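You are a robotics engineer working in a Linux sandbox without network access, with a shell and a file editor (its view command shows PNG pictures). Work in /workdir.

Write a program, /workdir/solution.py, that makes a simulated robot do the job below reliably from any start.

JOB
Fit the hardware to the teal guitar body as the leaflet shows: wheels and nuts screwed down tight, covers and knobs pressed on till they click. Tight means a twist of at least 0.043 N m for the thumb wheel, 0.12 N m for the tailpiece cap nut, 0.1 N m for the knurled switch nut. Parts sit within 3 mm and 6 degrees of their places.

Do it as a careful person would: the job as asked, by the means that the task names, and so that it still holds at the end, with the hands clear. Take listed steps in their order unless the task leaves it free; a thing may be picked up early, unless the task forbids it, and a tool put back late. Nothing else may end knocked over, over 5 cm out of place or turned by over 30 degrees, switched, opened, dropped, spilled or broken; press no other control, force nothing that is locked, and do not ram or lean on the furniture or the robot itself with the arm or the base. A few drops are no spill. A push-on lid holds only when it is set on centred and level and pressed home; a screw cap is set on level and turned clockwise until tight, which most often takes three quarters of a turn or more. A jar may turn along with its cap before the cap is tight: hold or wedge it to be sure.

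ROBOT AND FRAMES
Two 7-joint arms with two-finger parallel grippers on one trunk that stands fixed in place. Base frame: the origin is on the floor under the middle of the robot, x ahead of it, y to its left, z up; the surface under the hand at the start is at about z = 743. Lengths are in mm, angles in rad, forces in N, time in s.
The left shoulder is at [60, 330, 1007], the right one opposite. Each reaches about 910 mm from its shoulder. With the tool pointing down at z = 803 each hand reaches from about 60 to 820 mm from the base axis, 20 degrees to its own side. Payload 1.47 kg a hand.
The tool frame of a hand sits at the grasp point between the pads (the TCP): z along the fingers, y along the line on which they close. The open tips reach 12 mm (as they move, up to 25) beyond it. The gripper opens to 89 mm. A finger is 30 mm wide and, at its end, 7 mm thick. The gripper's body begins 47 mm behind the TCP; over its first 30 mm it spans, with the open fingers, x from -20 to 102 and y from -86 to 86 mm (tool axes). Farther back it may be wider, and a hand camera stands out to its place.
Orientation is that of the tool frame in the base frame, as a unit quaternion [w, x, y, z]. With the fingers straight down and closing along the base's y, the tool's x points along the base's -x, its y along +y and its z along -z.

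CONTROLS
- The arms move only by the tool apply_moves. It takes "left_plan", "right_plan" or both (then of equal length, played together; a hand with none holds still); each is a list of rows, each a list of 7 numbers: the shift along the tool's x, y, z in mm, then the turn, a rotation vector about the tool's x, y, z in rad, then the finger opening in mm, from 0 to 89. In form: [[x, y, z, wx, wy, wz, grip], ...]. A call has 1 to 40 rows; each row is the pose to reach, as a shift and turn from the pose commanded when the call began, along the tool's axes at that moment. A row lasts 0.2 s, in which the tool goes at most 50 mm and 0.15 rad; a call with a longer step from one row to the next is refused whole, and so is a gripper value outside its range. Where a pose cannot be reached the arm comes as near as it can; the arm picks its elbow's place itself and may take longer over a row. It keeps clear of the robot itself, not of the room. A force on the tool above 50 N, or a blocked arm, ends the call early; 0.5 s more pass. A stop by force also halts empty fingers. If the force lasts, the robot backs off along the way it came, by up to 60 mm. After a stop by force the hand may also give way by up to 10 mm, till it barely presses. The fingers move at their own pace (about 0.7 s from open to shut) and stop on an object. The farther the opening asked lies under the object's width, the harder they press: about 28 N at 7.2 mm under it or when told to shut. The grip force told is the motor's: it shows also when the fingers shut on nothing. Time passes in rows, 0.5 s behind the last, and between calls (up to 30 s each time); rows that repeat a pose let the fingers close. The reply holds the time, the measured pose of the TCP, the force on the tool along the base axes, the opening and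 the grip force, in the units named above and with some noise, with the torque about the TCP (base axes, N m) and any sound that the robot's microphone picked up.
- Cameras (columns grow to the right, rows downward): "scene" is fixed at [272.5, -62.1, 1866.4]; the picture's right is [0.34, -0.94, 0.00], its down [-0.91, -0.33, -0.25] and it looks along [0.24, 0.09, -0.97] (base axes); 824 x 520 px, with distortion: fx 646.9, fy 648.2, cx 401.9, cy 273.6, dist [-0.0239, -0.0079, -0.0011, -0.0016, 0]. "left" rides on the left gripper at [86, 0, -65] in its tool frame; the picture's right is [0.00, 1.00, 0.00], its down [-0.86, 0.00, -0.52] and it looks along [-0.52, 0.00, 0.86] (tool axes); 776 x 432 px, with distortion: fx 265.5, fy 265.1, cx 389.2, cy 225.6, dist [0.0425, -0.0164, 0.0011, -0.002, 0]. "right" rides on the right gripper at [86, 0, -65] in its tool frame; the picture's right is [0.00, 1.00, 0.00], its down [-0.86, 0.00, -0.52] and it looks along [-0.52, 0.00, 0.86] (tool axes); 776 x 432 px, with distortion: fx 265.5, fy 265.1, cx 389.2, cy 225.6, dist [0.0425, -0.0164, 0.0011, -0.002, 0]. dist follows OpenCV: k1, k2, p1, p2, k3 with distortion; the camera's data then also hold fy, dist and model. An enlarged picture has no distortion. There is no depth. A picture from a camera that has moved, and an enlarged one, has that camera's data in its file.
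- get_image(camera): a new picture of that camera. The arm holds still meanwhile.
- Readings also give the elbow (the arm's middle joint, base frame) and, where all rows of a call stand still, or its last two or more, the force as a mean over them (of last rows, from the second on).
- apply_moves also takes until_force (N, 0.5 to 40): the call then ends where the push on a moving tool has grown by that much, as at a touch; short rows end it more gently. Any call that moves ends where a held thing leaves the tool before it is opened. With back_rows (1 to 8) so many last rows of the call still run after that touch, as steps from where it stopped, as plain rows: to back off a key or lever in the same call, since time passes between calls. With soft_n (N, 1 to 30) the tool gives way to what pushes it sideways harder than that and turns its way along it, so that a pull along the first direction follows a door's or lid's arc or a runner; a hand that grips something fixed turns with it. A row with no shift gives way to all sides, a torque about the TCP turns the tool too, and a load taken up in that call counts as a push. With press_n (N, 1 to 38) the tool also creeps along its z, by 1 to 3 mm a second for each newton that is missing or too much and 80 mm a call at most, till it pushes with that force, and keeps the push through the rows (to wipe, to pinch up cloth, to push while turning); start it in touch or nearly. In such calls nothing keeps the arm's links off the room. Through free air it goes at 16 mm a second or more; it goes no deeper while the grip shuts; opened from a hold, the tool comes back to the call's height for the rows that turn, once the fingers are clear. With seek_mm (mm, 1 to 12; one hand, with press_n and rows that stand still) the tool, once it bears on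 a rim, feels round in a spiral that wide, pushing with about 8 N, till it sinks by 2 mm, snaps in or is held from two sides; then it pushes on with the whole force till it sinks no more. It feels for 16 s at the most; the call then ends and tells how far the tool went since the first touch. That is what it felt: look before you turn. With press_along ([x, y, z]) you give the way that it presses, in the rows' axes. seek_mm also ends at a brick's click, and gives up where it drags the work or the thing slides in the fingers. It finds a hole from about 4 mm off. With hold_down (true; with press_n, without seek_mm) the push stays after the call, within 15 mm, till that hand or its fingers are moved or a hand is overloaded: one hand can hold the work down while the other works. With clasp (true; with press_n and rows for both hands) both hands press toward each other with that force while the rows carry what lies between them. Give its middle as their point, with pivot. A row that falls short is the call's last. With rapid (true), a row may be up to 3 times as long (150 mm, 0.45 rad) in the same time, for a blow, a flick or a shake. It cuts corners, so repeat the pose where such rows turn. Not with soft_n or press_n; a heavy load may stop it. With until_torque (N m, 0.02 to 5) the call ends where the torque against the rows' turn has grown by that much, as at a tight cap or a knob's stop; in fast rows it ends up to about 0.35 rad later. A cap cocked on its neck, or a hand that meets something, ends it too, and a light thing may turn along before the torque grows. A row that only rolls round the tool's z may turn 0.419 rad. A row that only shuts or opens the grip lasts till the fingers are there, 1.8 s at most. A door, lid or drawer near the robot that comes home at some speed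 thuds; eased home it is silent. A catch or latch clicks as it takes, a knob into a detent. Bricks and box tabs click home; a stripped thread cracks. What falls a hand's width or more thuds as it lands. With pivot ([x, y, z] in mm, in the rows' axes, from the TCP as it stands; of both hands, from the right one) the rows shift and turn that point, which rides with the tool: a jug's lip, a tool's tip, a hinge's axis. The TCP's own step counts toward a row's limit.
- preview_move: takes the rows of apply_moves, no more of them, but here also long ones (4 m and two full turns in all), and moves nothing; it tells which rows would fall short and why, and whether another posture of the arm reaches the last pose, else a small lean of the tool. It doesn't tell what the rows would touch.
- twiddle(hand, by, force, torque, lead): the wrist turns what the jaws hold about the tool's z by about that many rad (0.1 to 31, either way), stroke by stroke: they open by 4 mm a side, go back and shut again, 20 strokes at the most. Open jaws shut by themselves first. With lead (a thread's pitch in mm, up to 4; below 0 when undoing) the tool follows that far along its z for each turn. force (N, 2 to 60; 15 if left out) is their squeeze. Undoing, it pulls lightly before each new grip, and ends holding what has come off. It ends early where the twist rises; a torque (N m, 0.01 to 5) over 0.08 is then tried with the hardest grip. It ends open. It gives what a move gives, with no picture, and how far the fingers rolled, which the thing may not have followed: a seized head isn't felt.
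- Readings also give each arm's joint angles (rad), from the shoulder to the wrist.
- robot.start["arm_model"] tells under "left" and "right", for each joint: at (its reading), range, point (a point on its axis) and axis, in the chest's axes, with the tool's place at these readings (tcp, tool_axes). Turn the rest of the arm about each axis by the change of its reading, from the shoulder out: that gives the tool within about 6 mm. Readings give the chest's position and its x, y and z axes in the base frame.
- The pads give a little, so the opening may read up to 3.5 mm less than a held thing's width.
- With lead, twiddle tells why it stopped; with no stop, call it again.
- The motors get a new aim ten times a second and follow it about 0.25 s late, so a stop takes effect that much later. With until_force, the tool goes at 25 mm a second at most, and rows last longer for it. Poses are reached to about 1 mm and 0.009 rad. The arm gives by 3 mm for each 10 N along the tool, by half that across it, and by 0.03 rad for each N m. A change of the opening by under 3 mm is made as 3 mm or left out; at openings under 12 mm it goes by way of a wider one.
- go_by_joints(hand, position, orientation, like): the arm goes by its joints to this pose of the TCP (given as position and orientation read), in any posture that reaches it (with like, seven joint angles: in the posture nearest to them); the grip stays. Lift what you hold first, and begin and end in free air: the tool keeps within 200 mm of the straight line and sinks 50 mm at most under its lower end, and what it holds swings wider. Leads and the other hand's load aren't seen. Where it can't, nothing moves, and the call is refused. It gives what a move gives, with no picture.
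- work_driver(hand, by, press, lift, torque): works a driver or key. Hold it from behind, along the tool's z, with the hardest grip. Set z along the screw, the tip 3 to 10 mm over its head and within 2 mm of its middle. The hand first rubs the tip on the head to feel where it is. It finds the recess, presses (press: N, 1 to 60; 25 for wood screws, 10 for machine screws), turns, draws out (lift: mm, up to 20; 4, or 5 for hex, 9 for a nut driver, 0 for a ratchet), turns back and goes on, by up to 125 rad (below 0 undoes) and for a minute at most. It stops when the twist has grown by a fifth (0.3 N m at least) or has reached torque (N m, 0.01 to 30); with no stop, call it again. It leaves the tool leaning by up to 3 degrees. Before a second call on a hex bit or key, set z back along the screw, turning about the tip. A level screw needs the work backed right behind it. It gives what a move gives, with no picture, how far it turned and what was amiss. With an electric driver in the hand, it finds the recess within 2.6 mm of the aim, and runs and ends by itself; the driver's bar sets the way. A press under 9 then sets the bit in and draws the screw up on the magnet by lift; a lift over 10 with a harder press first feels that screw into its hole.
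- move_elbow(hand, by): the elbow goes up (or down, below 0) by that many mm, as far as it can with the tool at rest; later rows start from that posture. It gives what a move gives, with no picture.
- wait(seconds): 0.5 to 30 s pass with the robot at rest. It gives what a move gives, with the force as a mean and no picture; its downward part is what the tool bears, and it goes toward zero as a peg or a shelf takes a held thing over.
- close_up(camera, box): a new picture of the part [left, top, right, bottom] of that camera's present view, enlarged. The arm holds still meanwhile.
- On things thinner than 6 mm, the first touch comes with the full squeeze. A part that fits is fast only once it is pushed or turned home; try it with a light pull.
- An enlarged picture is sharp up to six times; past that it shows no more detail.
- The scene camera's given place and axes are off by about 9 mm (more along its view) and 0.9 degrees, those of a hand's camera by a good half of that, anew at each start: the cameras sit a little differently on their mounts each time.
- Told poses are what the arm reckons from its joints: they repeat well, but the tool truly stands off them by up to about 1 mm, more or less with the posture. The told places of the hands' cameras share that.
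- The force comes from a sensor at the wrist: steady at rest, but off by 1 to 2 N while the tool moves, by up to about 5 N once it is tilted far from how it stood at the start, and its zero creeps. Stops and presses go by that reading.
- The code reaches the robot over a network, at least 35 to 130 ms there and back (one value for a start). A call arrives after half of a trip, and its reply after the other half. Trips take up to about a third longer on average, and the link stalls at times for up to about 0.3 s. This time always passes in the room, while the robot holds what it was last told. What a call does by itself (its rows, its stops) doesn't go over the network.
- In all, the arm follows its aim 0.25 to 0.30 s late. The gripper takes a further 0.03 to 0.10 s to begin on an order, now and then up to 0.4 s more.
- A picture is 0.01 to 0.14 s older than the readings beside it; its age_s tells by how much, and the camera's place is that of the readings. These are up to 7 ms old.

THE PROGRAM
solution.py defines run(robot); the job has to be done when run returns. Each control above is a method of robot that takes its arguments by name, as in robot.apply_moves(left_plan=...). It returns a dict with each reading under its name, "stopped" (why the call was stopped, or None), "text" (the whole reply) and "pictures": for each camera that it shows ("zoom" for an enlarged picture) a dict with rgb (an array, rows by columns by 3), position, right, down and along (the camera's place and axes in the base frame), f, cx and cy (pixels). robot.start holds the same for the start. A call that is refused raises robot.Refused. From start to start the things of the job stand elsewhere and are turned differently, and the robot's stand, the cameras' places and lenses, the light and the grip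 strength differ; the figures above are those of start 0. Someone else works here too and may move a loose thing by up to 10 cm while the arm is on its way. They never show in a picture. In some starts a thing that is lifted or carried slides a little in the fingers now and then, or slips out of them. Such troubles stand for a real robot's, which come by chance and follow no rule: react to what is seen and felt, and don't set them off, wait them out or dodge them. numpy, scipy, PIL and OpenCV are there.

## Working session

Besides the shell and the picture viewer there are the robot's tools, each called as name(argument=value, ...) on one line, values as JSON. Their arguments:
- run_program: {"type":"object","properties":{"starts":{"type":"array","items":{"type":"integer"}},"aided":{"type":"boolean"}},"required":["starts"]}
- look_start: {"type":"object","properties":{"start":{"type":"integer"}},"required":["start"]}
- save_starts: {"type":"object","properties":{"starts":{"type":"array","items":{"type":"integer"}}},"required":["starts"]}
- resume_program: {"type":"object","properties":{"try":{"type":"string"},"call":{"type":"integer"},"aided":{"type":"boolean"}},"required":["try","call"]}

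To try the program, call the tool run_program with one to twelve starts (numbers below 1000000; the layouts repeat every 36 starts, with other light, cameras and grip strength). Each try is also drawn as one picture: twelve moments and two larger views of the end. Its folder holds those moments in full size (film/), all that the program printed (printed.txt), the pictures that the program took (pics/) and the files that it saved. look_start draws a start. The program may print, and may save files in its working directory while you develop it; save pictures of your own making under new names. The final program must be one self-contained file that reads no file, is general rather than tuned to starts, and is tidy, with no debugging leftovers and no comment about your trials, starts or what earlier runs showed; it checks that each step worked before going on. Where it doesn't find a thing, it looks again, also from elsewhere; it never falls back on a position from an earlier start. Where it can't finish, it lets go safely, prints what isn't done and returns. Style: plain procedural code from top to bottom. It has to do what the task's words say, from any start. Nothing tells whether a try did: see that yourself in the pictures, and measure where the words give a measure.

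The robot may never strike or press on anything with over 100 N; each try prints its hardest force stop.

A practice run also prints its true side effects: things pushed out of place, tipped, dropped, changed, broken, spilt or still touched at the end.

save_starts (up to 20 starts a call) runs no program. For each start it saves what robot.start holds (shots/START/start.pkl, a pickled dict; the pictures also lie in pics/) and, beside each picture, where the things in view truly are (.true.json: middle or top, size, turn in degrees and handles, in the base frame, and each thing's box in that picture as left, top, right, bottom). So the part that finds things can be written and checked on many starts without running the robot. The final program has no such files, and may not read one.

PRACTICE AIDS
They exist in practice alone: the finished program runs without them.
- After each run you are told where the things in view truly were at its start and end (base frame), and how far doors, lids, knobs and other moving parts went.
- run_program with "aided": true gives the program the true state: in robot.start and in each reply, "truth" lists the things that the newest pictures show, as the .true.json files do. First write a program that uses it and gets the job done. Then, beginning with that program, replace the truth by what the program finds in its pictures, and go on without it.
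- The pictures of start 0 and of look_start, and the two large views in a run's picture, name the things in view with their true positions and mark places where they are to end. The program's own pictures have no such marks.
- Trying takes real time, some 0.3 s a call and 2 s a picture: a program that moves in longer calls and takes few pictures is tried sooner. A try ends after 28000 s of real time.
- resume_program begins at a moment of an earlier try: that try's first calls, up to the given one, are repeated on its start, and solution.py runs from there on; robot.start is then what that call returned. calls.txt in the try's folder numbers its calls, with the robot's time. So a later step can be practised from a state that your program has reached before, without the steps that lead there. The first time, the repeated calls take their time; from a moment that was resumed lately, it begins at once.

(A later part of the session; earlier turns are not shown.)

```bash
cd /workdir && cat p4.py p7.py p9.py
```

```text
# ---------------------------------------------------------------- finding the body and the surroundings

BODY_PLAN = joined(*[FITTINGS[at] for at in CAVITIES], NECK_POCKET, mark(OUTLINE, 0, spacing=8))
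BODY_SLACK = (10, 10, 10, 0.02, 0.02, 0.03)
TABLE_BOX = (150, 900, -520, 620)


def body_shape():
    """The body with all that is fitted to it so far."""
    return joined(NECK_POCKET, *FITTINGS.values(), *[carried(PARTS[p.kind].shape, p.on_body) for p in S.fitted])


def body_in(view):
    """The body's pose in a wide picture, or None."""
    shape, flat = body_shape(), flattened(view, table_z() + BODY_HEIGHT, TABLE_BOX, 2.5)
    for _, T in candidates(flat, BODY_PLAN, 0, np.arange(-np.pi, np.pi, 0.03), 2, 0.3):
        T = fit([view], shape, T, (10, 10, 10, 0.01, 0.01, 0.05), (6, 5, 4, 3, 2, 1.5))
        share, count = agreement(view, shape, T)
        if share > 0.5 and count > 150:
            return T
    return None


def find_body(hand):
    """Look for the body from above the table, from one place after another."""
    for x, y in ((560, -60), (520, 120), (560, -220), (650, 0), (430, 0)):
        travel(hand, any_heading(hand, (x, y, 1030)))
        T = body_in(look(hand))
        if T is not None:
            return T
    raise Setback("the guitar body is not to be seen")


def body_near(view, shape):
    """The body's pose in a picture from a camera whose mount is not yet known, or None."""
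    found = []
    for z in (0, -7, 7, -14, 14):
        nearby = np.array([shifted(S.body, (x, y, z)) for x, y in product(np.arange(-24, 25, 1.5), repeat=2)])
        T = fit([view], shape, best_of(view, shape, nearby, 4), BODY_SLACK, (4, 4, 3, 3, 2, 1.5, 1))
        found.append((agreement(view, shape, T)[0], T))
        if found[-1][0] > 0.78:
            break
    share, T = max(found, key=lambda one: one[0])
    return T if share > 0.6 else None


def calibrate(hand):
    """Find how the camera truly sits on the hand: turn the wrist above the body, then touch its top once."""
    use(hand)
    spot = apply(S.body, (0, 70, 115))
    shape, views = body_shape(), []
    ahead = bearing(hand, frame(spot)) - np.pi
    for place, turn in ((apply(S.body, (0, -40, 115)), 0), (spot, 0), (spot, -2.1), (spot, 2.1)):
        travel(hand, [pointing_down(place, ahead + turn * share) for share in (1, 0.8, 0.6)], opening=89)
        view = look(hand, apply(S.tool[hand], [(30, -165, 115), (30, 165, 115)]))
        T = body_near(view, shape)
        if T is None:
            raise Setback("the body's edges are not where they were")
        view.from_body = inv(T) @ view.camera
        views.append(view)

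    def misfit(x):
        body, mount = S.body @ frame(x[:3], x[3:6]), frame(x[6:9], x[9:])
        gaps = [inv(body @ view.from_body) @ view.told @ mount for view in views]
        return np.concatenate([np.r_[G[:3, 3], 150 * turn_of(G)] for G in gaps] + [x[6:] / MOUNT_SLACK * 0.1])

    x = least_squares(misfit, np.zeros(12), x_scale=[1, 1, 1, 0.01, 0.01, 0.01] * 2).x
    for view in views:
        view.camera = view.told @ frame(x[6:9], x[9:])
    body = fit(views, shape, S.body @ frame(x[:3], x[3:6]), BODY_SLACK, (1.5, 1, 0.8), MOUNT_SLACK)
    if np.mean([agreement(view, shape, body)[0] for view in views]) < 0.66:
        raise Setback("the pictures of the body do not agree")
    above = pointing_down(apply(body, (0, 70, 25 + 22)), ahead)
    S.opening[hand] = 19
    move(hand, pointing_down(spot, ahead), step=20)
    move(hand, above, step=20, rest=1)
    if not lower(hand, 44, force=2, step=1):
        raise Setback("the fingers did not feel the body's top")
    pause(hand)
    touch = apply(S.tool[hand], (0, 0, tip_reach(width(hand))))
    move(hand, above, step=10)
    higher = apply(inv(body), touch)[2] * UP
    S.mount[hand] = inv(views[0].tool) @ shifted(views[0].camera, higher)
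    S.body = S.body_by[hand] = shifted(body, higher)


def find_leaflet(view):
    """The white leaflet leans back behind the body. Tells how clearly its foot and sides show, and its pose."""
    up, half = np.array([np.sin(LEAFLET.lean), 0, np.cos(LEAFLET.lean)]), LEAFLET.width / 2
    foot = [((0, y, 0) + 4 * up, (-7, y, 0)) for y in np.linspace(8 - half, half - 8, 24)]
    sides = [((0, side * (half - 5), 0) + h * up, (0, side * (half + 5), 0) + h * up)
             for side in (-1, 1) for h in np.linspace(8, 200, 12)]
    pairs = np.array(foot + sides)
    red = np.where(unblocked(view), np.log(cv2.blur(view.rgb[..., 0], (2, 2)) + np.float32(30)), np.nan)
    places = np.array([(S.body[0, 3] + x, S.body[1, 3] + y, table_z())
                       for x in np.arange(150, 391, 4) for y in np.arange(-150, 151, 5)])
    found = []
    for yaw in np.arange(-0.3, 0.31, 0.02):
        pixels = project(view, places[:, None, None] + apply(level((0, 0, 0), yaw), pairs))
        inside, outside = (np.where(in_picture(view, at), sample(red, at), np.nan) for at in np.moveaxis(pixels, 2, 0))
        not_paper = inside <= np.nanpercentile(red, 85)
        score = np.nansum(np.where(not_paper, -0.5, np.minimum((inside - outside) / 0.3, 1)), axis=1) / len(pairs)
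        found.append((score.max(), level(places[score.argmax()], yaw)))
    return max(found, key=lambda one: one[0])


def find_wall(view):
    """The wall stands along the table's left edge. Tells its y, or None."""
    x, y = S.body[:2, 3]
    flat = flattened(view, table_z(), (x, x + 350, y + 400, y + 850), 3)
    rgb = sample(view.rgb, flat.pixels) + 10.0
    blueness = np.ma.median(np.ma.array(np.log(rgb[..., 2] / rgb[..., 0]), mask=~flat.valid), axis=0)
    drop = (blueness[:-6] - blueness[6:]).filled(0)
    if drop.max() < 0.15:
        return None
    return flat.origin[1] + flat.cell * (np.median(np.flatnonzero(drop > 0.6 * drop.max())) + 3)


def find_mat(view):
    """The mat lies under the body. Tells how clearly it shows, and its pose."""
    T = level(apply(S.body, (0, 20, -BODY_HEIGHT)), yaw_of(S.body))
    nearby = np.array([shifted(T, (x, y, 0)) for x, y in product(np.arange(-110, 111, 4), repeat=2)])
    T = fit([view], MAT.shape, best_of(view, MAT.shape, nearby, 2), (10, 10, 0.3, 0.001, 0.001, 0.1), (6, 4, 3, 2))
    share, count = agreement(view, MAT.shape, T)
    return share * min(1, count / 170), T


def find_board(view):
    """The peg board is a patch of wood's colour among other colours. Tells how clearly it shows, and its pose."""
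    flat = flattened(view, table_z() + BOARD.height, TABLE_BOX, 3)
    red, _, blue = sample(view.rgb, flat.pixels).transpose(2, 0, 1) + 10.0
    wood = np.where(flat.valid, red > np.maximum(1.36 * blue, np.median(view.rgb[..., 0])), 0.4).astype(np.float32)
    x, y = np.mgrid[-32:33, -32:33] * flat.cell
    found = []
    for yaw in np.arange(0, np.pi, 0.05):
        spun = (x + 1j * y) * np.exp(-1j * yaw)
        beyond = np.maximum(abs(spun.real) - BOARD.length / 2, abs(spun.imag) - BOARD.width / 2)
        inside, around = (beyond < 0) & (beyond > -25), (beyond > 0) & (beyond < 12)
        score = cv2.filter2D(wood, -1, inside / inside.sum() - around / around.sum())
        place = flat.origin + flat.cell * np.array(np.unravel_index(score.argmax(), score.shape))
        found.append((score.max(), level((*place, table_z()), yaw)))
    score, T = max(found, key=lambda one: one[0])
    T = fit([view], BOARD.shape, T, (3, 3, 0.3, 0.001, 0.001, 0.05), (3, 2, 1.5))
    return agreement(view, BOARD.shape, T)[0] * (score > 0.65), T


def note_surroundings(view):
    """Whatever of mat, peg board, leaflet and wall a wide picture shows well, or better than it was seen before."""
    for name, finder in (("mat", find_mat), ("board", find_board), ("leaflet", find_leaflet)):
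        clearness, T = finder(view)
        if clearness > min(S.clearest.get(name, 0.4), 0.95):
            S.clearest[name] = clearness
            setattr(S, name, T)
    if not S.wall_seen and (wall := find_wall(view)) is not None:
        S.wall, S.wall_seen = wall, True


# ---------------------------------------------------------------- checking and making fast

def hand_over(step, z, opening):
    """Bring a hand upright over the seat, its finger tips z above the body. Tells which hand.

    Screwing swings the elbow about, so it falls to the right hand, which is far from the wall.
    """
    for hand in ("right", "left") if step.thread else sorted(HANDS, key=lambda one: S.tool[one][2, 3]):
        place = apply(S.body, (*step.at, z + tip_reach(opening)))
        goals = [pointing_down(place, yaw_of(S.body) + turn) for turn in turns_of(step.kind)]
        goals = [T for T in goals if strain(hand, shifted(T, -z * UP), z) is not None]
        goals.sort(key=lambda T: strain(hand, T, 0) + 3 * abs(wrap(yaw_of(T) - yaw_of(S.tool[hand]))))
        if goals:
            use(hand)
            try:
                travel(hand, goals[:8], opening=opening)
            except NoWay:
                continue
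            return hand
    raise Setback(f"no hand gets over the seat of the {step.kind}")


def inspect(step):
    """Look at a seat. Tells the hand, and the part's pose on the body if the part is on that seat."""
    size = PARTS[step.kind]
    for attempt in range(2):
        hand = hand_over(step, max(step.entry, step.taken + size.height) + 15, min(size.width + 30, 89))
        if see_body(hand) or attempt:
            break
        follow_body(hand)
    seat_pose = S.body @ frame((*step.at, step.home))
    view = look(hand, np.r_[corners_of(step.kind, seat_pose, 8), corners_of(step.kind, shifted(seat_pose, 10 * UP), 8)])
    view.blockers += carried(body_shape(), S.body).solids
    found, spin = [], 1e-4 if is_round(step.kind) else 0.02
    for proud in np.arange(0, min(step.entry, step.taken + 6) - step.home + 0.1, 1.5):
        T = fit([view], size.shape, seat_pose @ frame(proud * UP), (0.15, 0.15, 2, 0.03, 0.03, spin), CLOSE_BY)
        found.append((agreement(view, size.shape, T)[0], T))
    share, T = max(found, key=lambda one: one[0])
    return hand, inv(S.body) @ T if share > (0.4 if step.kind in FAINT else 0.61) else None


def is_home(step, T):
    return T is not None and abs(T[2, 3] - step.home) < 2.2 and tilt_of(T) < 0.1


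def upright_at(step, z, heading):
    """The tool pose upright over the seat, with the TCP z above the body."""
    return pointing_down(apply(S.body, (*step.at, z)), heading)


def screw(hand, step, T):
    """Turn the part that sits on its thread at T till it is tight. Tells False if it turns and turns in vain."""
    grip, thread, z = GRIPS[step.kind], step.thread, T[2, 3]
    opening, heading, above_top = round(grip.width + 8, 1), yaw_of(S.aimed[hand]), PARTS[step.kind].height + 2

    def grip_at(z):
        return upright_at(step, max(z + grip.low, thread.floor) + tip_reach(grip.width), heading)

    S.opening[hand] = opening
    settle_on(hand, shifted(grip_at(z), above_top * UP))
    if lower(hand, above_top) and S.tool[hand][2, 3] > grip_at(z)[2, 3] + 1.5:
        raise Setback(f"a finger met something beside the {step.kind}")
    for _ in range(thread.turns + 2):
        reply = call("twiddle", hand=hand, by=2 * np.pi, force=15, torque=thread.torque, lead=thread.lead)
        S.aimed[hand], gripped = S.tool[hand], abs(width(hand) - opening - 1) < 3.5
        tight = "rose to the torque" in reply["text"]
        if not gripped or (reply["stopped"] and not tight):
            raise Setback(f"the fingers did not turn the {step.kind}")
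        if tight:
            break
        z = max(step.home, z - thread.lead)
        settle_on(hand, grip_at(z), within=1.0)
    rise(hand, 35)
    return tight


def push_home(hand, step, T):
    """Press on the part that sits on its seat at T with the tips of the shut fingers."""
    S.opening[hand] = 12
    top = T[2, 3] + PARTS[step.kind].height + tip_reach(12)
    settle_on(hand, upright_at(step, top + 5, yaw_of(S.aimed[hand])))
    if lower(hand, 10):
        press(hand, (15, 25, 34))
    rise(hand, 35)


# ---------------------------------------------------------------- the job

def begin(robot):
    start = robot.start
    S.robot, S.readings, S.arm_model = robot, start, start["arm_model"]
    S.chest = frame(start["chest position"], turn_of(np.transpose(start["chest axes"])))
    S.tool = {hand: tool_in(start, hand) for hand in HANDS}
    S.aimed = dict(S.tool)
    S.opening = {hand: 89 for hand in HANDS}
    S.held = {hand: None for hand in HANDS}
    S.in_hand = {}
    S.lens = {hand: view_of(start["pictures"][hand]) for hand in HANDS}
    S.mount = {hand: inv(S.tool[hand]) @ S.lens[hand].told for hand in HANDS}
    S.body = S.mat = S.board = S.leaflet = None
    S.body_by = {}  # the arms reckon places a little differently
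    S.clearest = {}
    S.wall, S.wall_seen = SHOULDER["left"][1] + 150, False
    S.loose, S.fitted = [], []
    S.missing = None  # the kind of the part that last went missing; it may have fallen over
    S.last_seen, S.lost_at, S.searched_in_vain = None, np.mean(VIEWPOINTS["left"], axis=0), False
    S.clicks = 0


def first_view(hand):
    start = S.robot.start
    return hand_view(hand, start["pictures"][hand], tool_in(start, hand), start[hand + "_grip_width"])


def get_bearings():
    """Find the body, calibrate both hand cameras on it, and find the parts and what stands around."""
    S.body = body_in(first_view("right"))
    for hand in ("right", "left"):
        for attempt in range(3):
            try:
                if S.body is None or attempt:
                    use(hand)
                    S.body = find_body(hand)
                calibrate(hand)
                note_surroundings(first_view(hand))
                search([(x, y, 1010) for x, y in VIEWPOINTS[hand]], lambda: False)
                if hand == "left":
                    search(MORE_VIEWPOINTS, all_found)
                break
            except Setback as why:
                print(why)
        else:
            raise Stuck(f"the {hand} hand cannot get its bearings on the guitar body")


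def holder():
    return next((hand for hand in HANDS if S.held[hand] is not None), None)


def draw_back():
    """After a setback: note a part that has left the fingers, and lift the working hand clear."""
    hand = min(HANDS, key=lambda one: S.tool[one][2, 3])
    if S.held[hand] is not None:
        pause(hand)
        try:
            check_hold(hand)
        except Setback as why:
            print(why)
    room = headroom(widened(obstacle_map(), 10), S.tool[hand], carried_points(hand, S.opening[hand]))
    if room < 10:
        rise(hand, min(10 - room, 50), step=5)
    if is_twisted(hand, 1.2):
        swing_elbow(hand, 0)


def take_upright(step):
    """Take a part for this step; one that has fallen over is stood up first. Tells with which hand."""
    for _ in range(6):
        hand = holder() or take(find(step.kind), step)
        if is_upright(S.held[hand].kind):
            return hand
        lay_aside(hand)
    raise Setback(f"the {step.kind} does not stay upright")


def fit_part(step):
    """Do one step of the leaflet; after a setback, look how things stand and go on from there."""
    S.clicks, clumsy, maybe_seated = 0, 0, False
    for attempt in range(16):
        try:
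            if attempt:
                draw_back()
            if clumsy >= 2 and holder():
                lay_aside(holder())
                clumsy = 0
            hand, T = inspect(step) if maybe_seated and not holder() else (None, None)
            if T is None:
                hand = take_upright(step)
                S.clicks, maybe_seated = 0, True
                seat(hand, step)
                hand, T = inspect(step)
            if T is None:
                raise Setback(f"the {step.kind} is not on its seat")
            if step.thread:
                if not screw(hand, step, T):
                    if step.kind == "switch nut" and is_home(step, T):  # it has fallen on its seat upside down
                        S.loose.append(new_part("switch nut on its head", S.body @ T, 1))
                        maybe_seated = False
                    raise Setback(f"the {step.kind} does not get tight")
                hand, T = inspect(step)
            elif step.clicks and not (S.clicks and is_home(step, T)):
                push_home(hand, step, T)
                hand, T = inspect(step)
            if not is_home(step, T):
                if T is not None and not step.thread:  # it is to be taken off and set on anew
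                    S.loose.append(new_part(step.kind, S.body @ T, 1))
                    maybe_seated = False
                raise Setback(f"the {step.kind} is not home")
            on_body = level((*step.at, step.home), np.pi * round(yaw_of(T) / np.pi))
            S.fitted.append(new_part(step.kind, None, 1, on_body))
            return
        except Setback as why:
            print(why)
            clumsy += holder() is not None
    raise Stuck(f"the {step.kind} could not be fitted")


def clear_away():
    """Lay down what is held, and take both hands away from the work."""
    for action in (draw_back, lambda: holder() and lay_aside(holder()), lambda: park("right"), lambda: park("left")):
        try:
            action()
        except Setback as why:
            print(why)


def run(robot):
    begin(robot)
    try:
        get_bearings()
        for step in STEPS:
            fit_part(step)
        print("All the hardware is fitted.")
    except Stuck as why:
        print(f"Stopped: {why}. Not fitted: {', '.join(step.kind for step in STEPS[len(S.fitted):])}.")
    clear_away()
```

```bash
cd /workdir && cat p6.py
```

```text
# ---------------------------------------------------------------- taking a part

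def grip_pose(kind, turn, pitch, roll, tips, offset=0):
    """The tool in the part's frame. A pitched hand takes the part near the low corner of its pads."""
    T = pointing_down((0, 0, 0), turn, pitch, roll)
    most = 15.5 if PARTS[kind].face < (2 if is_upright(kind) else 7) else 7
    pads = apply(T, (-np.clip(30 * pitch, -most, most), 0, tip_reach(GRIPS[kind].width)))
    return shifted(T, apply(level((0, 0, 0), turn), (offset, 0, tips)) - pads)


def turns_of(kind):
    """Turns about its own axis that leave a part looking the same."""
    return np.arange(0, 2 * np.pi, np.pi / 12 if is_round(kind) else np.pi)


def strain(hand, T, rise):
    """What it costs the arm to work at T and up to rise above it; None if it cannot."""
    angle = wrist_angle(hand, T)
    if abs(angle) > 2.5 or not within_reach(hand, T) or not within_reach(hand, shifted(T, rise * UP), spare=10):
        return None
    return 4 * abs(angle + 0.4 * (hand == "left"))


def seat_turns(hand, step, in_hand, heights):
    """The turns at which the hand can bring the part to its seat, as (cost, turn), the best first."""
    points, found = gripper_points(GRIPS[step.kind].width + 8), []
    for turn in turns_of(step.kind):
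        T = S.body @ level((*step.at, step.taken - 0.5), turn) @ inv(in_hand)
        cost = strain(hand, T, step.entry + 30 - step.taken)
        if cost is not None and headroom(heights, T, points) > 0.3:
            found.append((cost, turn))
    return sorted(found)


def righting(kind, in_hand):
    """The tool's lean that brings a held part nearest to upright, as (the part's tilt then, the lean)."""
    pitches = [np.arcsin(in_hand[0, 2])] if is_upright(kind) else [-0.5, 0.95]
    poses = [pointing_down((0, 0, 0), 0, pitch) for pitch in pitches]
    return min(((np.arccos(np.clip(top_of(kind, T @ in_hand)[2], -1, 1)), T) for T in poses), key=lambda one: one[0])


def sequel_cost(hand, kind, step, turn, pitch, heights):
    """What it costs to seat the part after such a grasp, or to right it if it has fallen; None if that cannot be."""
    in_hand = inv(grip_pose(kind, turn, pitch, 0, GRIPS[kind].low + 1))
    if is_upright(kind):
        seats = seat_turns(hand, step, in_hand, heights)
        return seats[0][0] + 150 * abs(pitch) if seats else None
    gain = np.arccos(PARTS[kind].rest[2, 2]) - righting(kind, in_hand)[0]
    return 150 * (1.5 - gain) + 30 * (pitch < 0)


def shifts_of(kind, pitch):
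    """Rolls and offsets that may get the fingers past a neighbour."""
    if is_small(kind):
        return [(0, offset) for offset in ((0,) if pitch and not on_side(kind) else (0, 5, -5, 9, -9))]
    return [(roll, offset) for roll in (0, 0.12, -0.12, 0.24, -0.24) for offset in (0, 12, -12, 24, -24)]


def is_thin(part):
    """Whether the fingers catch the part only with their tips right on the ground."""
    if part.kind == "switch ring":
        return ground_map()[tuple(cells(part.pose[:3, 3]))] > part.pose[2, 3] - 3
    return PARTS[part.kind].face < 7 and not is_upright(part.kind)


def pitches_for(part):
    """How the hand may lean to take the part. Only the corners of the pads reach down to a ring that lies flat."""
    if part.kind == "switch ring" and is_thin(part):
        return 0.8, -0.8
    return (0, 0.15, -0.15, 0.3, -0.3, 0.45, -0.45, 0.6, -0.6) + (() if is_upright(part.kind) else (0.8, 0.95))


def levelled(part):
    """The frame in which grasps are laid out: the part's own, but set level about its middle if it is on its side."""
    middle = PARTS[part.kind].face * UP
    return level(apply(part.pose, middle) - middle, yaw_of(part.pose)) if on_side(part.kind) else part.pose


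def pads_meet(kind, tool):
    """Whether the pads cover a part on its side where it is widest."""
    x, _, z = apply(inv(tool), PARTS[kind].face * UP)
    return abs(x) < 12 and z < tip_reach(GRIPS[kind].width) - 2.8


def room_around(part):
    """What stands around a part, and the openings to try among it: the narrower the fingers' berth, the dearer."""
    heights, grip = obstacle_map(without=part), GRIPS[part.kind]
    berths = [Bag(heights=widened(heights, margin), opening=grip.width + gap, cost=cost,
                  points=np.r_[gripper_points(grip.width + gap), gripper_points(grip.width)])
              for margin, gap, cost in ((7, 14, 0), (4, 12, 6), (2, 8, 16), (1, 5, 40))]
    return Bag(heights=heights, berths=berths, low=max(grip.low, 0.5) if is_thin(part) else grip.low)


def clear_grasps(hand, part, turn, pitch, room):
    """The grasps at this turn and pitch that the arm reaches with the fingers clear of everything else."""
    kind, grip, base, found = part.kind, GRIPS[part.kind], levelled(part), []
    top = apply(part.pose, PARTS[kind].face * UP)
    for roll, offset in shifts_of(kind, pitch):
        lowest = base @ grip_pose(kind, turn, pitch, roll, room.low, offset)
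        if (cost := strain(hand, lowest, 70)) is None:
            continue
        unseen = not in_sight(room.heights, top + 2 * UP, (lowest @ S.mount[hand])[:3, 3] + 10 * UP)
        cost += 400 * abs(roll) + 2 * abs(offset) + 100 * unseen
        for berth in room.berths:
            higher = max(0, 0.8 - headroom(berth.heights, lowest, berth.points))
            tool = inv(part.pose) @ base @ grip_pose(kind, turn, pitch, roll, room.low + higher, offset)
            if pads_meet(kind, tool) if on_side(kind) else higher <= grip.high - grip.low:
                found.append(Bag(cost=cost + berth.cost + 5 * higher, tool=tool,
                                 opening=round(berth.opening + 25 * abs(roll), 1)))
    return found


def grasps(hand, part, step):
    """The ways for this hand to take the part so that it can go on with it, the best first."""
    kind, room, found = part.kind, room_around(part), []
    lean, heights = turn_of(inv(part.pose) @ levelled(part))[1], widened(room.heights, 2)
    for pitch in pitches_for(part):
        if is_upright(kind) and sum(grasp.cost < 150 * abs(pitch) for grasp in found) > 5:
            break
        sequels = [sequel_cost(hand, kind, step, turn, pitch + lean * np.cos(turn), heights) for turn in (0, np.pi)]
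        for turn, sequel in zip(turns_of(kind), cycle(sequels)):
            if sequel is not None and (options := clear_grasps(hand, part, turn, pitch, room)):
                best = min(options, key=lambda grasp: grasp.cost)
                best.cost, best.turn, best.pitch = best.cost + sequel, turn, pitch + lean * np.cos(turn)
                found.append(best)
    return sorted(found, key=lambda grasp: grasp.cost)[:10]


def above(part, grasp, gap):
    """The grasp's tool pose, drawn up till the finger tips are gap above the part."""
    return shifted(pose_of(part) @ grasp.tool, (PARTS[part.kind].height - GRIPS[part.kind].low + gap) * UP)


def lose(part, place=None):
    """Note that a part has to be looked for: where it lay, or else around the place where it left the fingers."""
    forget(part)
    S.last_seen = part if place is None else None
    S.lost_at, S.searched_in_vain = (part.pose[:3, 3] if place is None else place)[:2], False


def see_again(hand, part, radius):
    """Correct a loose part's pose from close by, and tell by how much."""
    view = look(hand, corners_of(part.kind, part.pose, radius))
    share, kind, T = settled([view], part.kind, part.pose, 0.6, 0.04)
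    found = [(share - 0.1, kind, T)]
    if share < 0.62 or tilt_of(part.pose) < 0.15:  # a part that leans is not searched anew while it lies as it lay
        found += sightings(view, part.kind, part.pose, radius, False)
    seen = likeliest([view], found)
    if seen is None or seen.kind != part.kind:
        lose(part)
        raise Setback(f"the {part.kind} is not where it was")
    change = inv(part.pose) @ seen.pose
    part.pose, part.clearness = seen.pose, max(seen.clearness, part.clearness)
    return norm(change[:3, 3]) + PARTS[part.kind].length / 2 * norm(turn_of(change))


def approach(part, step):
    """Bring the hand that suits best above the part. Tells the hand and its grasp."""
    options = {hand: grasps(hand, part, step) for hand in HANDS}
    able = [hand for hand in HANDS if options[hand]]
    able.sort(key=lambda hand: options[hand][0].cost + 12 * (hand == "left"))
    for swing, hand in product((None, 0, 0.35, -0.3), able):
        use(hand)
        try:
            if swing is not None:
                swing_elbow(hand, swing)
            goals = [above(part, grasp, 40) for grasp in options[hand]]
            k = travel(hand, goals, options[hand][0].opening + 10, below=50)
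        except NoWay:
            continue
        return hand, options[hand][k]
    lose(part)
    raise Setback(f"no hand can get at the {part.kind}")


def feel_ground(hand):
    for _ in range(2):
        lower(hand, 3)


def take(part, step):
    """Pick the part up. Tells with which hand."""
    for _ in range(4):
        hand, grasp = approach(part, step)
        if see_again(hand, part, 14) < 7:
            break
    else:
        raise Setback(f"the {part.kind} does not lie still")
    grip, S.opening[hand] = GRIPS[part.kind], grasp.opening
    settle_on(hand, above(part, grasp, 4), within=1.5)
    if see_again(hand, part, 7) > 5:
        raise Setback(f"the {part.kind} has moved")
    settle_on(hand, above(part, grasp, 2))
    z = (part.pose @ grasp.tool)[2, 3]
    for _ in range(2):
        if S.aimed[hand][2, 3] - z < 0.3 or not lower(hand, S.aimed[hand][2, 3] - z):
            break
    else:
        rise(hand, min(1.2, (grip.high - grip.low) / 2))
    if S.tool[hand][2, 3] - z > grip.high - grip.low + 1.2:
        lose(part)
        raise Setback(f"a finger met something beside the {part.kind}")
    if is_thin(part):
        feel_ground(hand)
    set_opening(hand, round(grip.width - 8, 1))
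    pause(hand)
    if abs(width(hand) - grip.width + 0.5) > 2.5:
        shut = width(hand)
        set_opening(hand, grasp.opening)
        raise Setback(f"the fingers shut to {shut:.1f} mm, which is not the {part.kind}")
    in_hand = inv(grip_pose(part.kind, 0 if is_round(part.kind) else grasp.turn, grasp.pitch, 0, 0))
    in_hand[:3, 3] = apply(inv(S.tool[hand]), part.pose[:3, 3]) * (1, 0, 1)
    forget(part)
    S.held[hand], S.in_hand[hand] = part, in_hand
    if rise(hand, 20, step=5)["stopped"]:
        raise Setback(f"the {part.kind} did not come up")
    return hand


def check_hold(hand):
    """Make sure that the part is still between the fingers."""
    part = S.held[hand]
    if width(hand) < GRIPS[part.kind].width - 4.5:
        S.held[hand] = None
        lose(part, S.tool[hand][:3, 3])
        raise Setback(f"the {part.kind} has slipped out of the fingers")


def let_go(hand):
    part, S.held[hand] = S.held[hand], None
    lose(part, S.tool[hand][:3, 3])
    set_opening(hand, round(GRIPS[part.kind].width + 8, 1))


def top_of(kind, T):
    """The way in which the top of a part points."""
    return (T @ PARTS[kind].rest)[:3, 2]


def note_other_way_up(nut):
    """The switch nut looks the same from both sides, but only its underside takes the thread."""
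    if on_side(nut.kind):
        nut.pose = nut.pose @ frame(turn=np.pi * UP)
    else:
        nut.kind = "switch nut on its head"


def lay_aside(hand):
    """Lay the held part on a bare stretch of the body's top. A fallen part is tipped toward upright on the way."""
    part, in_hand = S.held[hand], S.in_hand[hand]
    heights, points, goals = widened(obstacle_map(), 8), carried_points(hand, S.opening[hand]), []
    lean, middle = righting(part.kind, in_hand)[1], in_hand @ frame(PARTS[part.kind].height / 2 * UP)
    for at in CLEARINGS:
        for turn in np.arange(0, 2 * np.pi, np.pi / 6):
            T = level((0, 0, 0), turn) @ lean
            T = shifted(T, apply(S.body, (*at, 0)) - (T @ middle)[:3, 3])
            height = -headroom(heights, T, points)
            if (cost := strain(hand, shifted(T, height * UP), 50)) is not None:
                goals.append((cost + 10 * height, shifted(T, (height + 10) * UP)))
    travel(hand, [T for _, T in sorted(goals, key=lambda goal: goal[0])[:16]], below=10)
    for _ in range(2):
        lower(hand, 12)
    check_hold(hand)
    T, top = S.tool[hand] @ middle, top_of(part.kind, S.tool[hand] @ in_hand)
    let_go(hand)
    rise(hand, 35)
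    laid = new_part(PARTS[part.kind].upright, level((*T[:2, 3], S.body[2, 3]), yaw_of(T)), part.clearness)
    if is_upright(part.kind):
        S.loose.append(laid)
    else:
        S.missing = laid.kind
        seen = examine(laid)
        if seen is not None and seen.kind.startswith("switch nut") and top @ top_of(seen.kind, seen.pose) < 0:
            note_other_way_up(seen)


# ---------------------------------------------------------------- seating a part

CLOSE_BY = (1.2, 1, 0.8, 0.6, 0.5, 0.4)  # reaches for settling on a part whose pose is known to a millimetre


def note_shift(hand, T, least):
    """If this arm finds the body that far from where it lay, it has been moved, and that holds for both arms."""
    change = inv(S.body_by[hand]) @ T
    if norm(change[:2, 3]) + 100 * abs(yaw_of(change)) > least:
        S.body_by = {one: B @ level((*change[:2, 3], 0), yaw_of(change)) for one, B in S.body_by.items()}


def see_body(hand):
    """Correct the body's pose, as this arm reckons it, from a wide picture. Tells whether it was found near by."""
    view, shape, found = look(hand), body_shape(), []
    view.blockers += held_solids(hand)
    for reaches in ((3, 2, 1.5, 1, 0.8), (8, 6, 5, 4, 3, 2, 1.5, 1, 0.8)):
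        T = fit([view], shape, S.body_by[hand], (3, 3, 0.4, 0.001, 0.001, 0.02), reaches)
        found.append((agreement(view, shape, T)[0], T))
    share, T = max(found, key=lambda one: one[0])
    S.body = T if share > 0.45 else S.body_by[hand]
    note_shift(hand, S.body, 2.5)
    return share > 0.45


def follow_body(hand):
    """Look for the body from high above, in case it has been moved."""
    note_shift(hand, find_body(hand), 4)
    S.body = S.body_by[hand]


def held_solids(hand):
    part = S.held[hand]
    if part is None:
        return []
    size = PARTS[part.kind]
    hull = loft(footprint(part.kind, 0.8), [(1, -0.8), (1, size.height + 0.5)], spacing=99)
    return carried(hull, S.tool[hand] @ S.in_hand[hand]).solids


def see_in_hand(hand, view):
    """Correct the held part's pose in the fingers. It may have slid or tipped between the pads."""
    kind = S.held[hand].kind
    shape, spin = PARTS[kind].shape, 1e-4 if is_round(kind) else 0.02
    expected = view.tool @ S.in_hand[hand]
    T = fit([view], shape, expected, (2, 0.6, 0.4, 0.01, 0.03, spin), CLOSE_BY)
    share = agreement(view, shape, T)[0]
    if share < 0.55 or apart(T, expected) > 1.2:
        found = [(share, T)]
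        for z in (0, -3, -6, 3):
            nearby = np.array([expected @ frame((x, 0, z), (0, tip, 0)) for x in np.arange(-12, 12.1, 0.4)
                               for tip in np.arange(-0.4, 0.41, 0.05)])
            T = fit([view], shape, best_of(view, shape, nearby, 2), (3, 0.6, 3, 0.03, 0.1, spin), CLOSE_BY)
            found.append((agreement(view, shape, T)[0], T))
        share, T = max(found, key=lambda one: one[0])
    if share < 0.45:
        raise Setback(f"the {kind} does not sit in the fingers as it should")
    S.in_hand[hand] = inv(view.tool) @ T


def aim(hand, step):
    """Measure the held part and its seat in one close-up."""
    check_hold(hand)
    held = S.tool[hand] @ S.in_hand[hand]
    seated = S.body @ level((*step.at, 0), yaw_of(inv(S.body) @ held))
    view = look(hand, np.r_[corners_of(step.kind, held, 5), corners_of(step.kind, seated, 3)])
    see_in_hand(hand, view)
    view.blockers += held_solids(hand)
    S.body = fit([view], body_shape(), S.body, (0.6, 0.6, 0.1, 2e-4, 2e-4, 2e-4), (1, 0.8, 0.6, 0.5))


def over_seat(hand, step, turn, z, off=(0, 0)):
    """The tool pose that holds the part's underside z above the body at its seat."""
    return S.body @ level((*np.add(step.at, off), z), turn) @ inv(S.in_hand[hand])


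def held_height(hand):
    return apply(inv(S.body), (S.tool[hand] @ S.in_hand[hand])[:3, 3])[2]


def bring(hand, step):
    """Carry the part to above its seat. Tells how it is turned there."""
    for attempt in range(2):
        turns = [turn for _, turn in seat_turns(hand, step, S.in_hand[hand], widened(obstacle_map(), 2))][:10]
        turn = turns[travel(hand, [over_seat(hand, step, turn, step.entry + 12) for turn in turns])]
        check_hold(hand)
        if see_body(hand) or attempt:
            return turn
        follow_body(hand)


def ease_down(hand, step):
    """Lower the part on its seat and give way where the seat guides it. Tells whether the seat has taken it."""
    points, heights = gripper_points(GRIPS[step.kind].width + 8), obstacle_map()
    free, stalls = force_on(hand), 0
    for _ in range(7):
        before = held_height(hand)
        room = headroom(heights, S.tool[hand], points)
        touched = lower(hand, min(before - step.home + 2, room - 0.5), force=3.5)
        check_hold(hand)
        stalls += before - held_height(hand) < 0.8
        if not touched or stalls > (held_height(hand) > step.taken) or held_height(hand) < step.home + 0.7:
            break
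        sideways = (force_on(hand) - free) * (1, 1, 0)
        if norm(sideways) > 2:
            move(hand, shifted(S.aimed[hand], 0.25 * sideways), until_force=10)
    return held_height(hand) < step.taken + 2 * (step.kind == "switch ring")  # the fingers meet the body first


def catch_thread(hand):
    """Give the held part a little turn clockwise and try it with a light pull. Tells whether the thread holds it."""
    start = S.aimed[hand]
    axis = frame((start @ S.in_hand[hand])[:3, 3])
    turns = [axis @ frame((0, 0, -0.5), -angle * UP) @ inv(axis) @ start for angle in np.arange(1, 6) * 0.12]
    play(hand, turns + turns[-1:], until_force=12)
    before = force_on(hand)
    rise(hand, 2.5 + 0.5 * max(0, before[2]))
    check_hold(hand)
    return force_on(hand)[2] < min(before[2], 0) - 2


NUDGES = [(0, 0), (0, 0), (0.5, 0), (-0.5, 0), (0, 0.5), (0, -0.5), (0.9, 0), (-0.9, 0)]


def seat(hand, step):
    """Set the held part on its seat, press it till it clicks if it is of that sort, and let go."""
    turn = bring(hand, step)
    aim(hand, step)
    for nudge in NUDGES:
        settle_on(hand, over_seat(hand, step, turn, step.entry + 4), within=1.5)
        aim(hand, step)
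        settle_on(hand, over_seat(hand, step, turn, step.entry + 1.5, nudge), within=0.4)
        taken = ease_down(hand, step)
        if step.kind == "switch nut" and held_height(hand) < 5.5:
            note_other_way_up(S.held[hand])
            raise Setback("the switch nut slides down its thread, so it is upside down")
        if taken and (not step.thread or catch_thread(hand)):
            break
        if move(hand, shifted(S.aimed[hand], (step.entry + 4 - held_height(hand)) * UP), 3, until_force=12)["stopped"]:
            break  # the seat holds it after all
    else:
        raise Setback(f"the {step.kind} does not go on")
    check_hold(hand)
    if step.clicks:
        press(hand, (15, 25))
    let_go(hand)
    rise(hand, 35)


def press(hand, forces):
    """Press straight down, harder and harder, till a click is heard."""
    start, clicks = S.tool[hand], S.clicks
    for force in forces:
        reply = play(hand, [S.aimed[hand]] * 6, press_n=force, press_along=(-S.aimed[hand][2, :3]).tolist())
        if S.clicks > clicks or reply["stopped"] or start[2, 3] - S.tool[hand][2, 3] > 12:
            break
```

```bash
cd /workdir && cp solution.py old3/final_candidate_1.py && md5sum solution.py && grep -n "truth\|open(\|pickle\|import os" solution.py
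```

```text
bb54f65e3c65edd4256712a9df2afefc  solution.py
```

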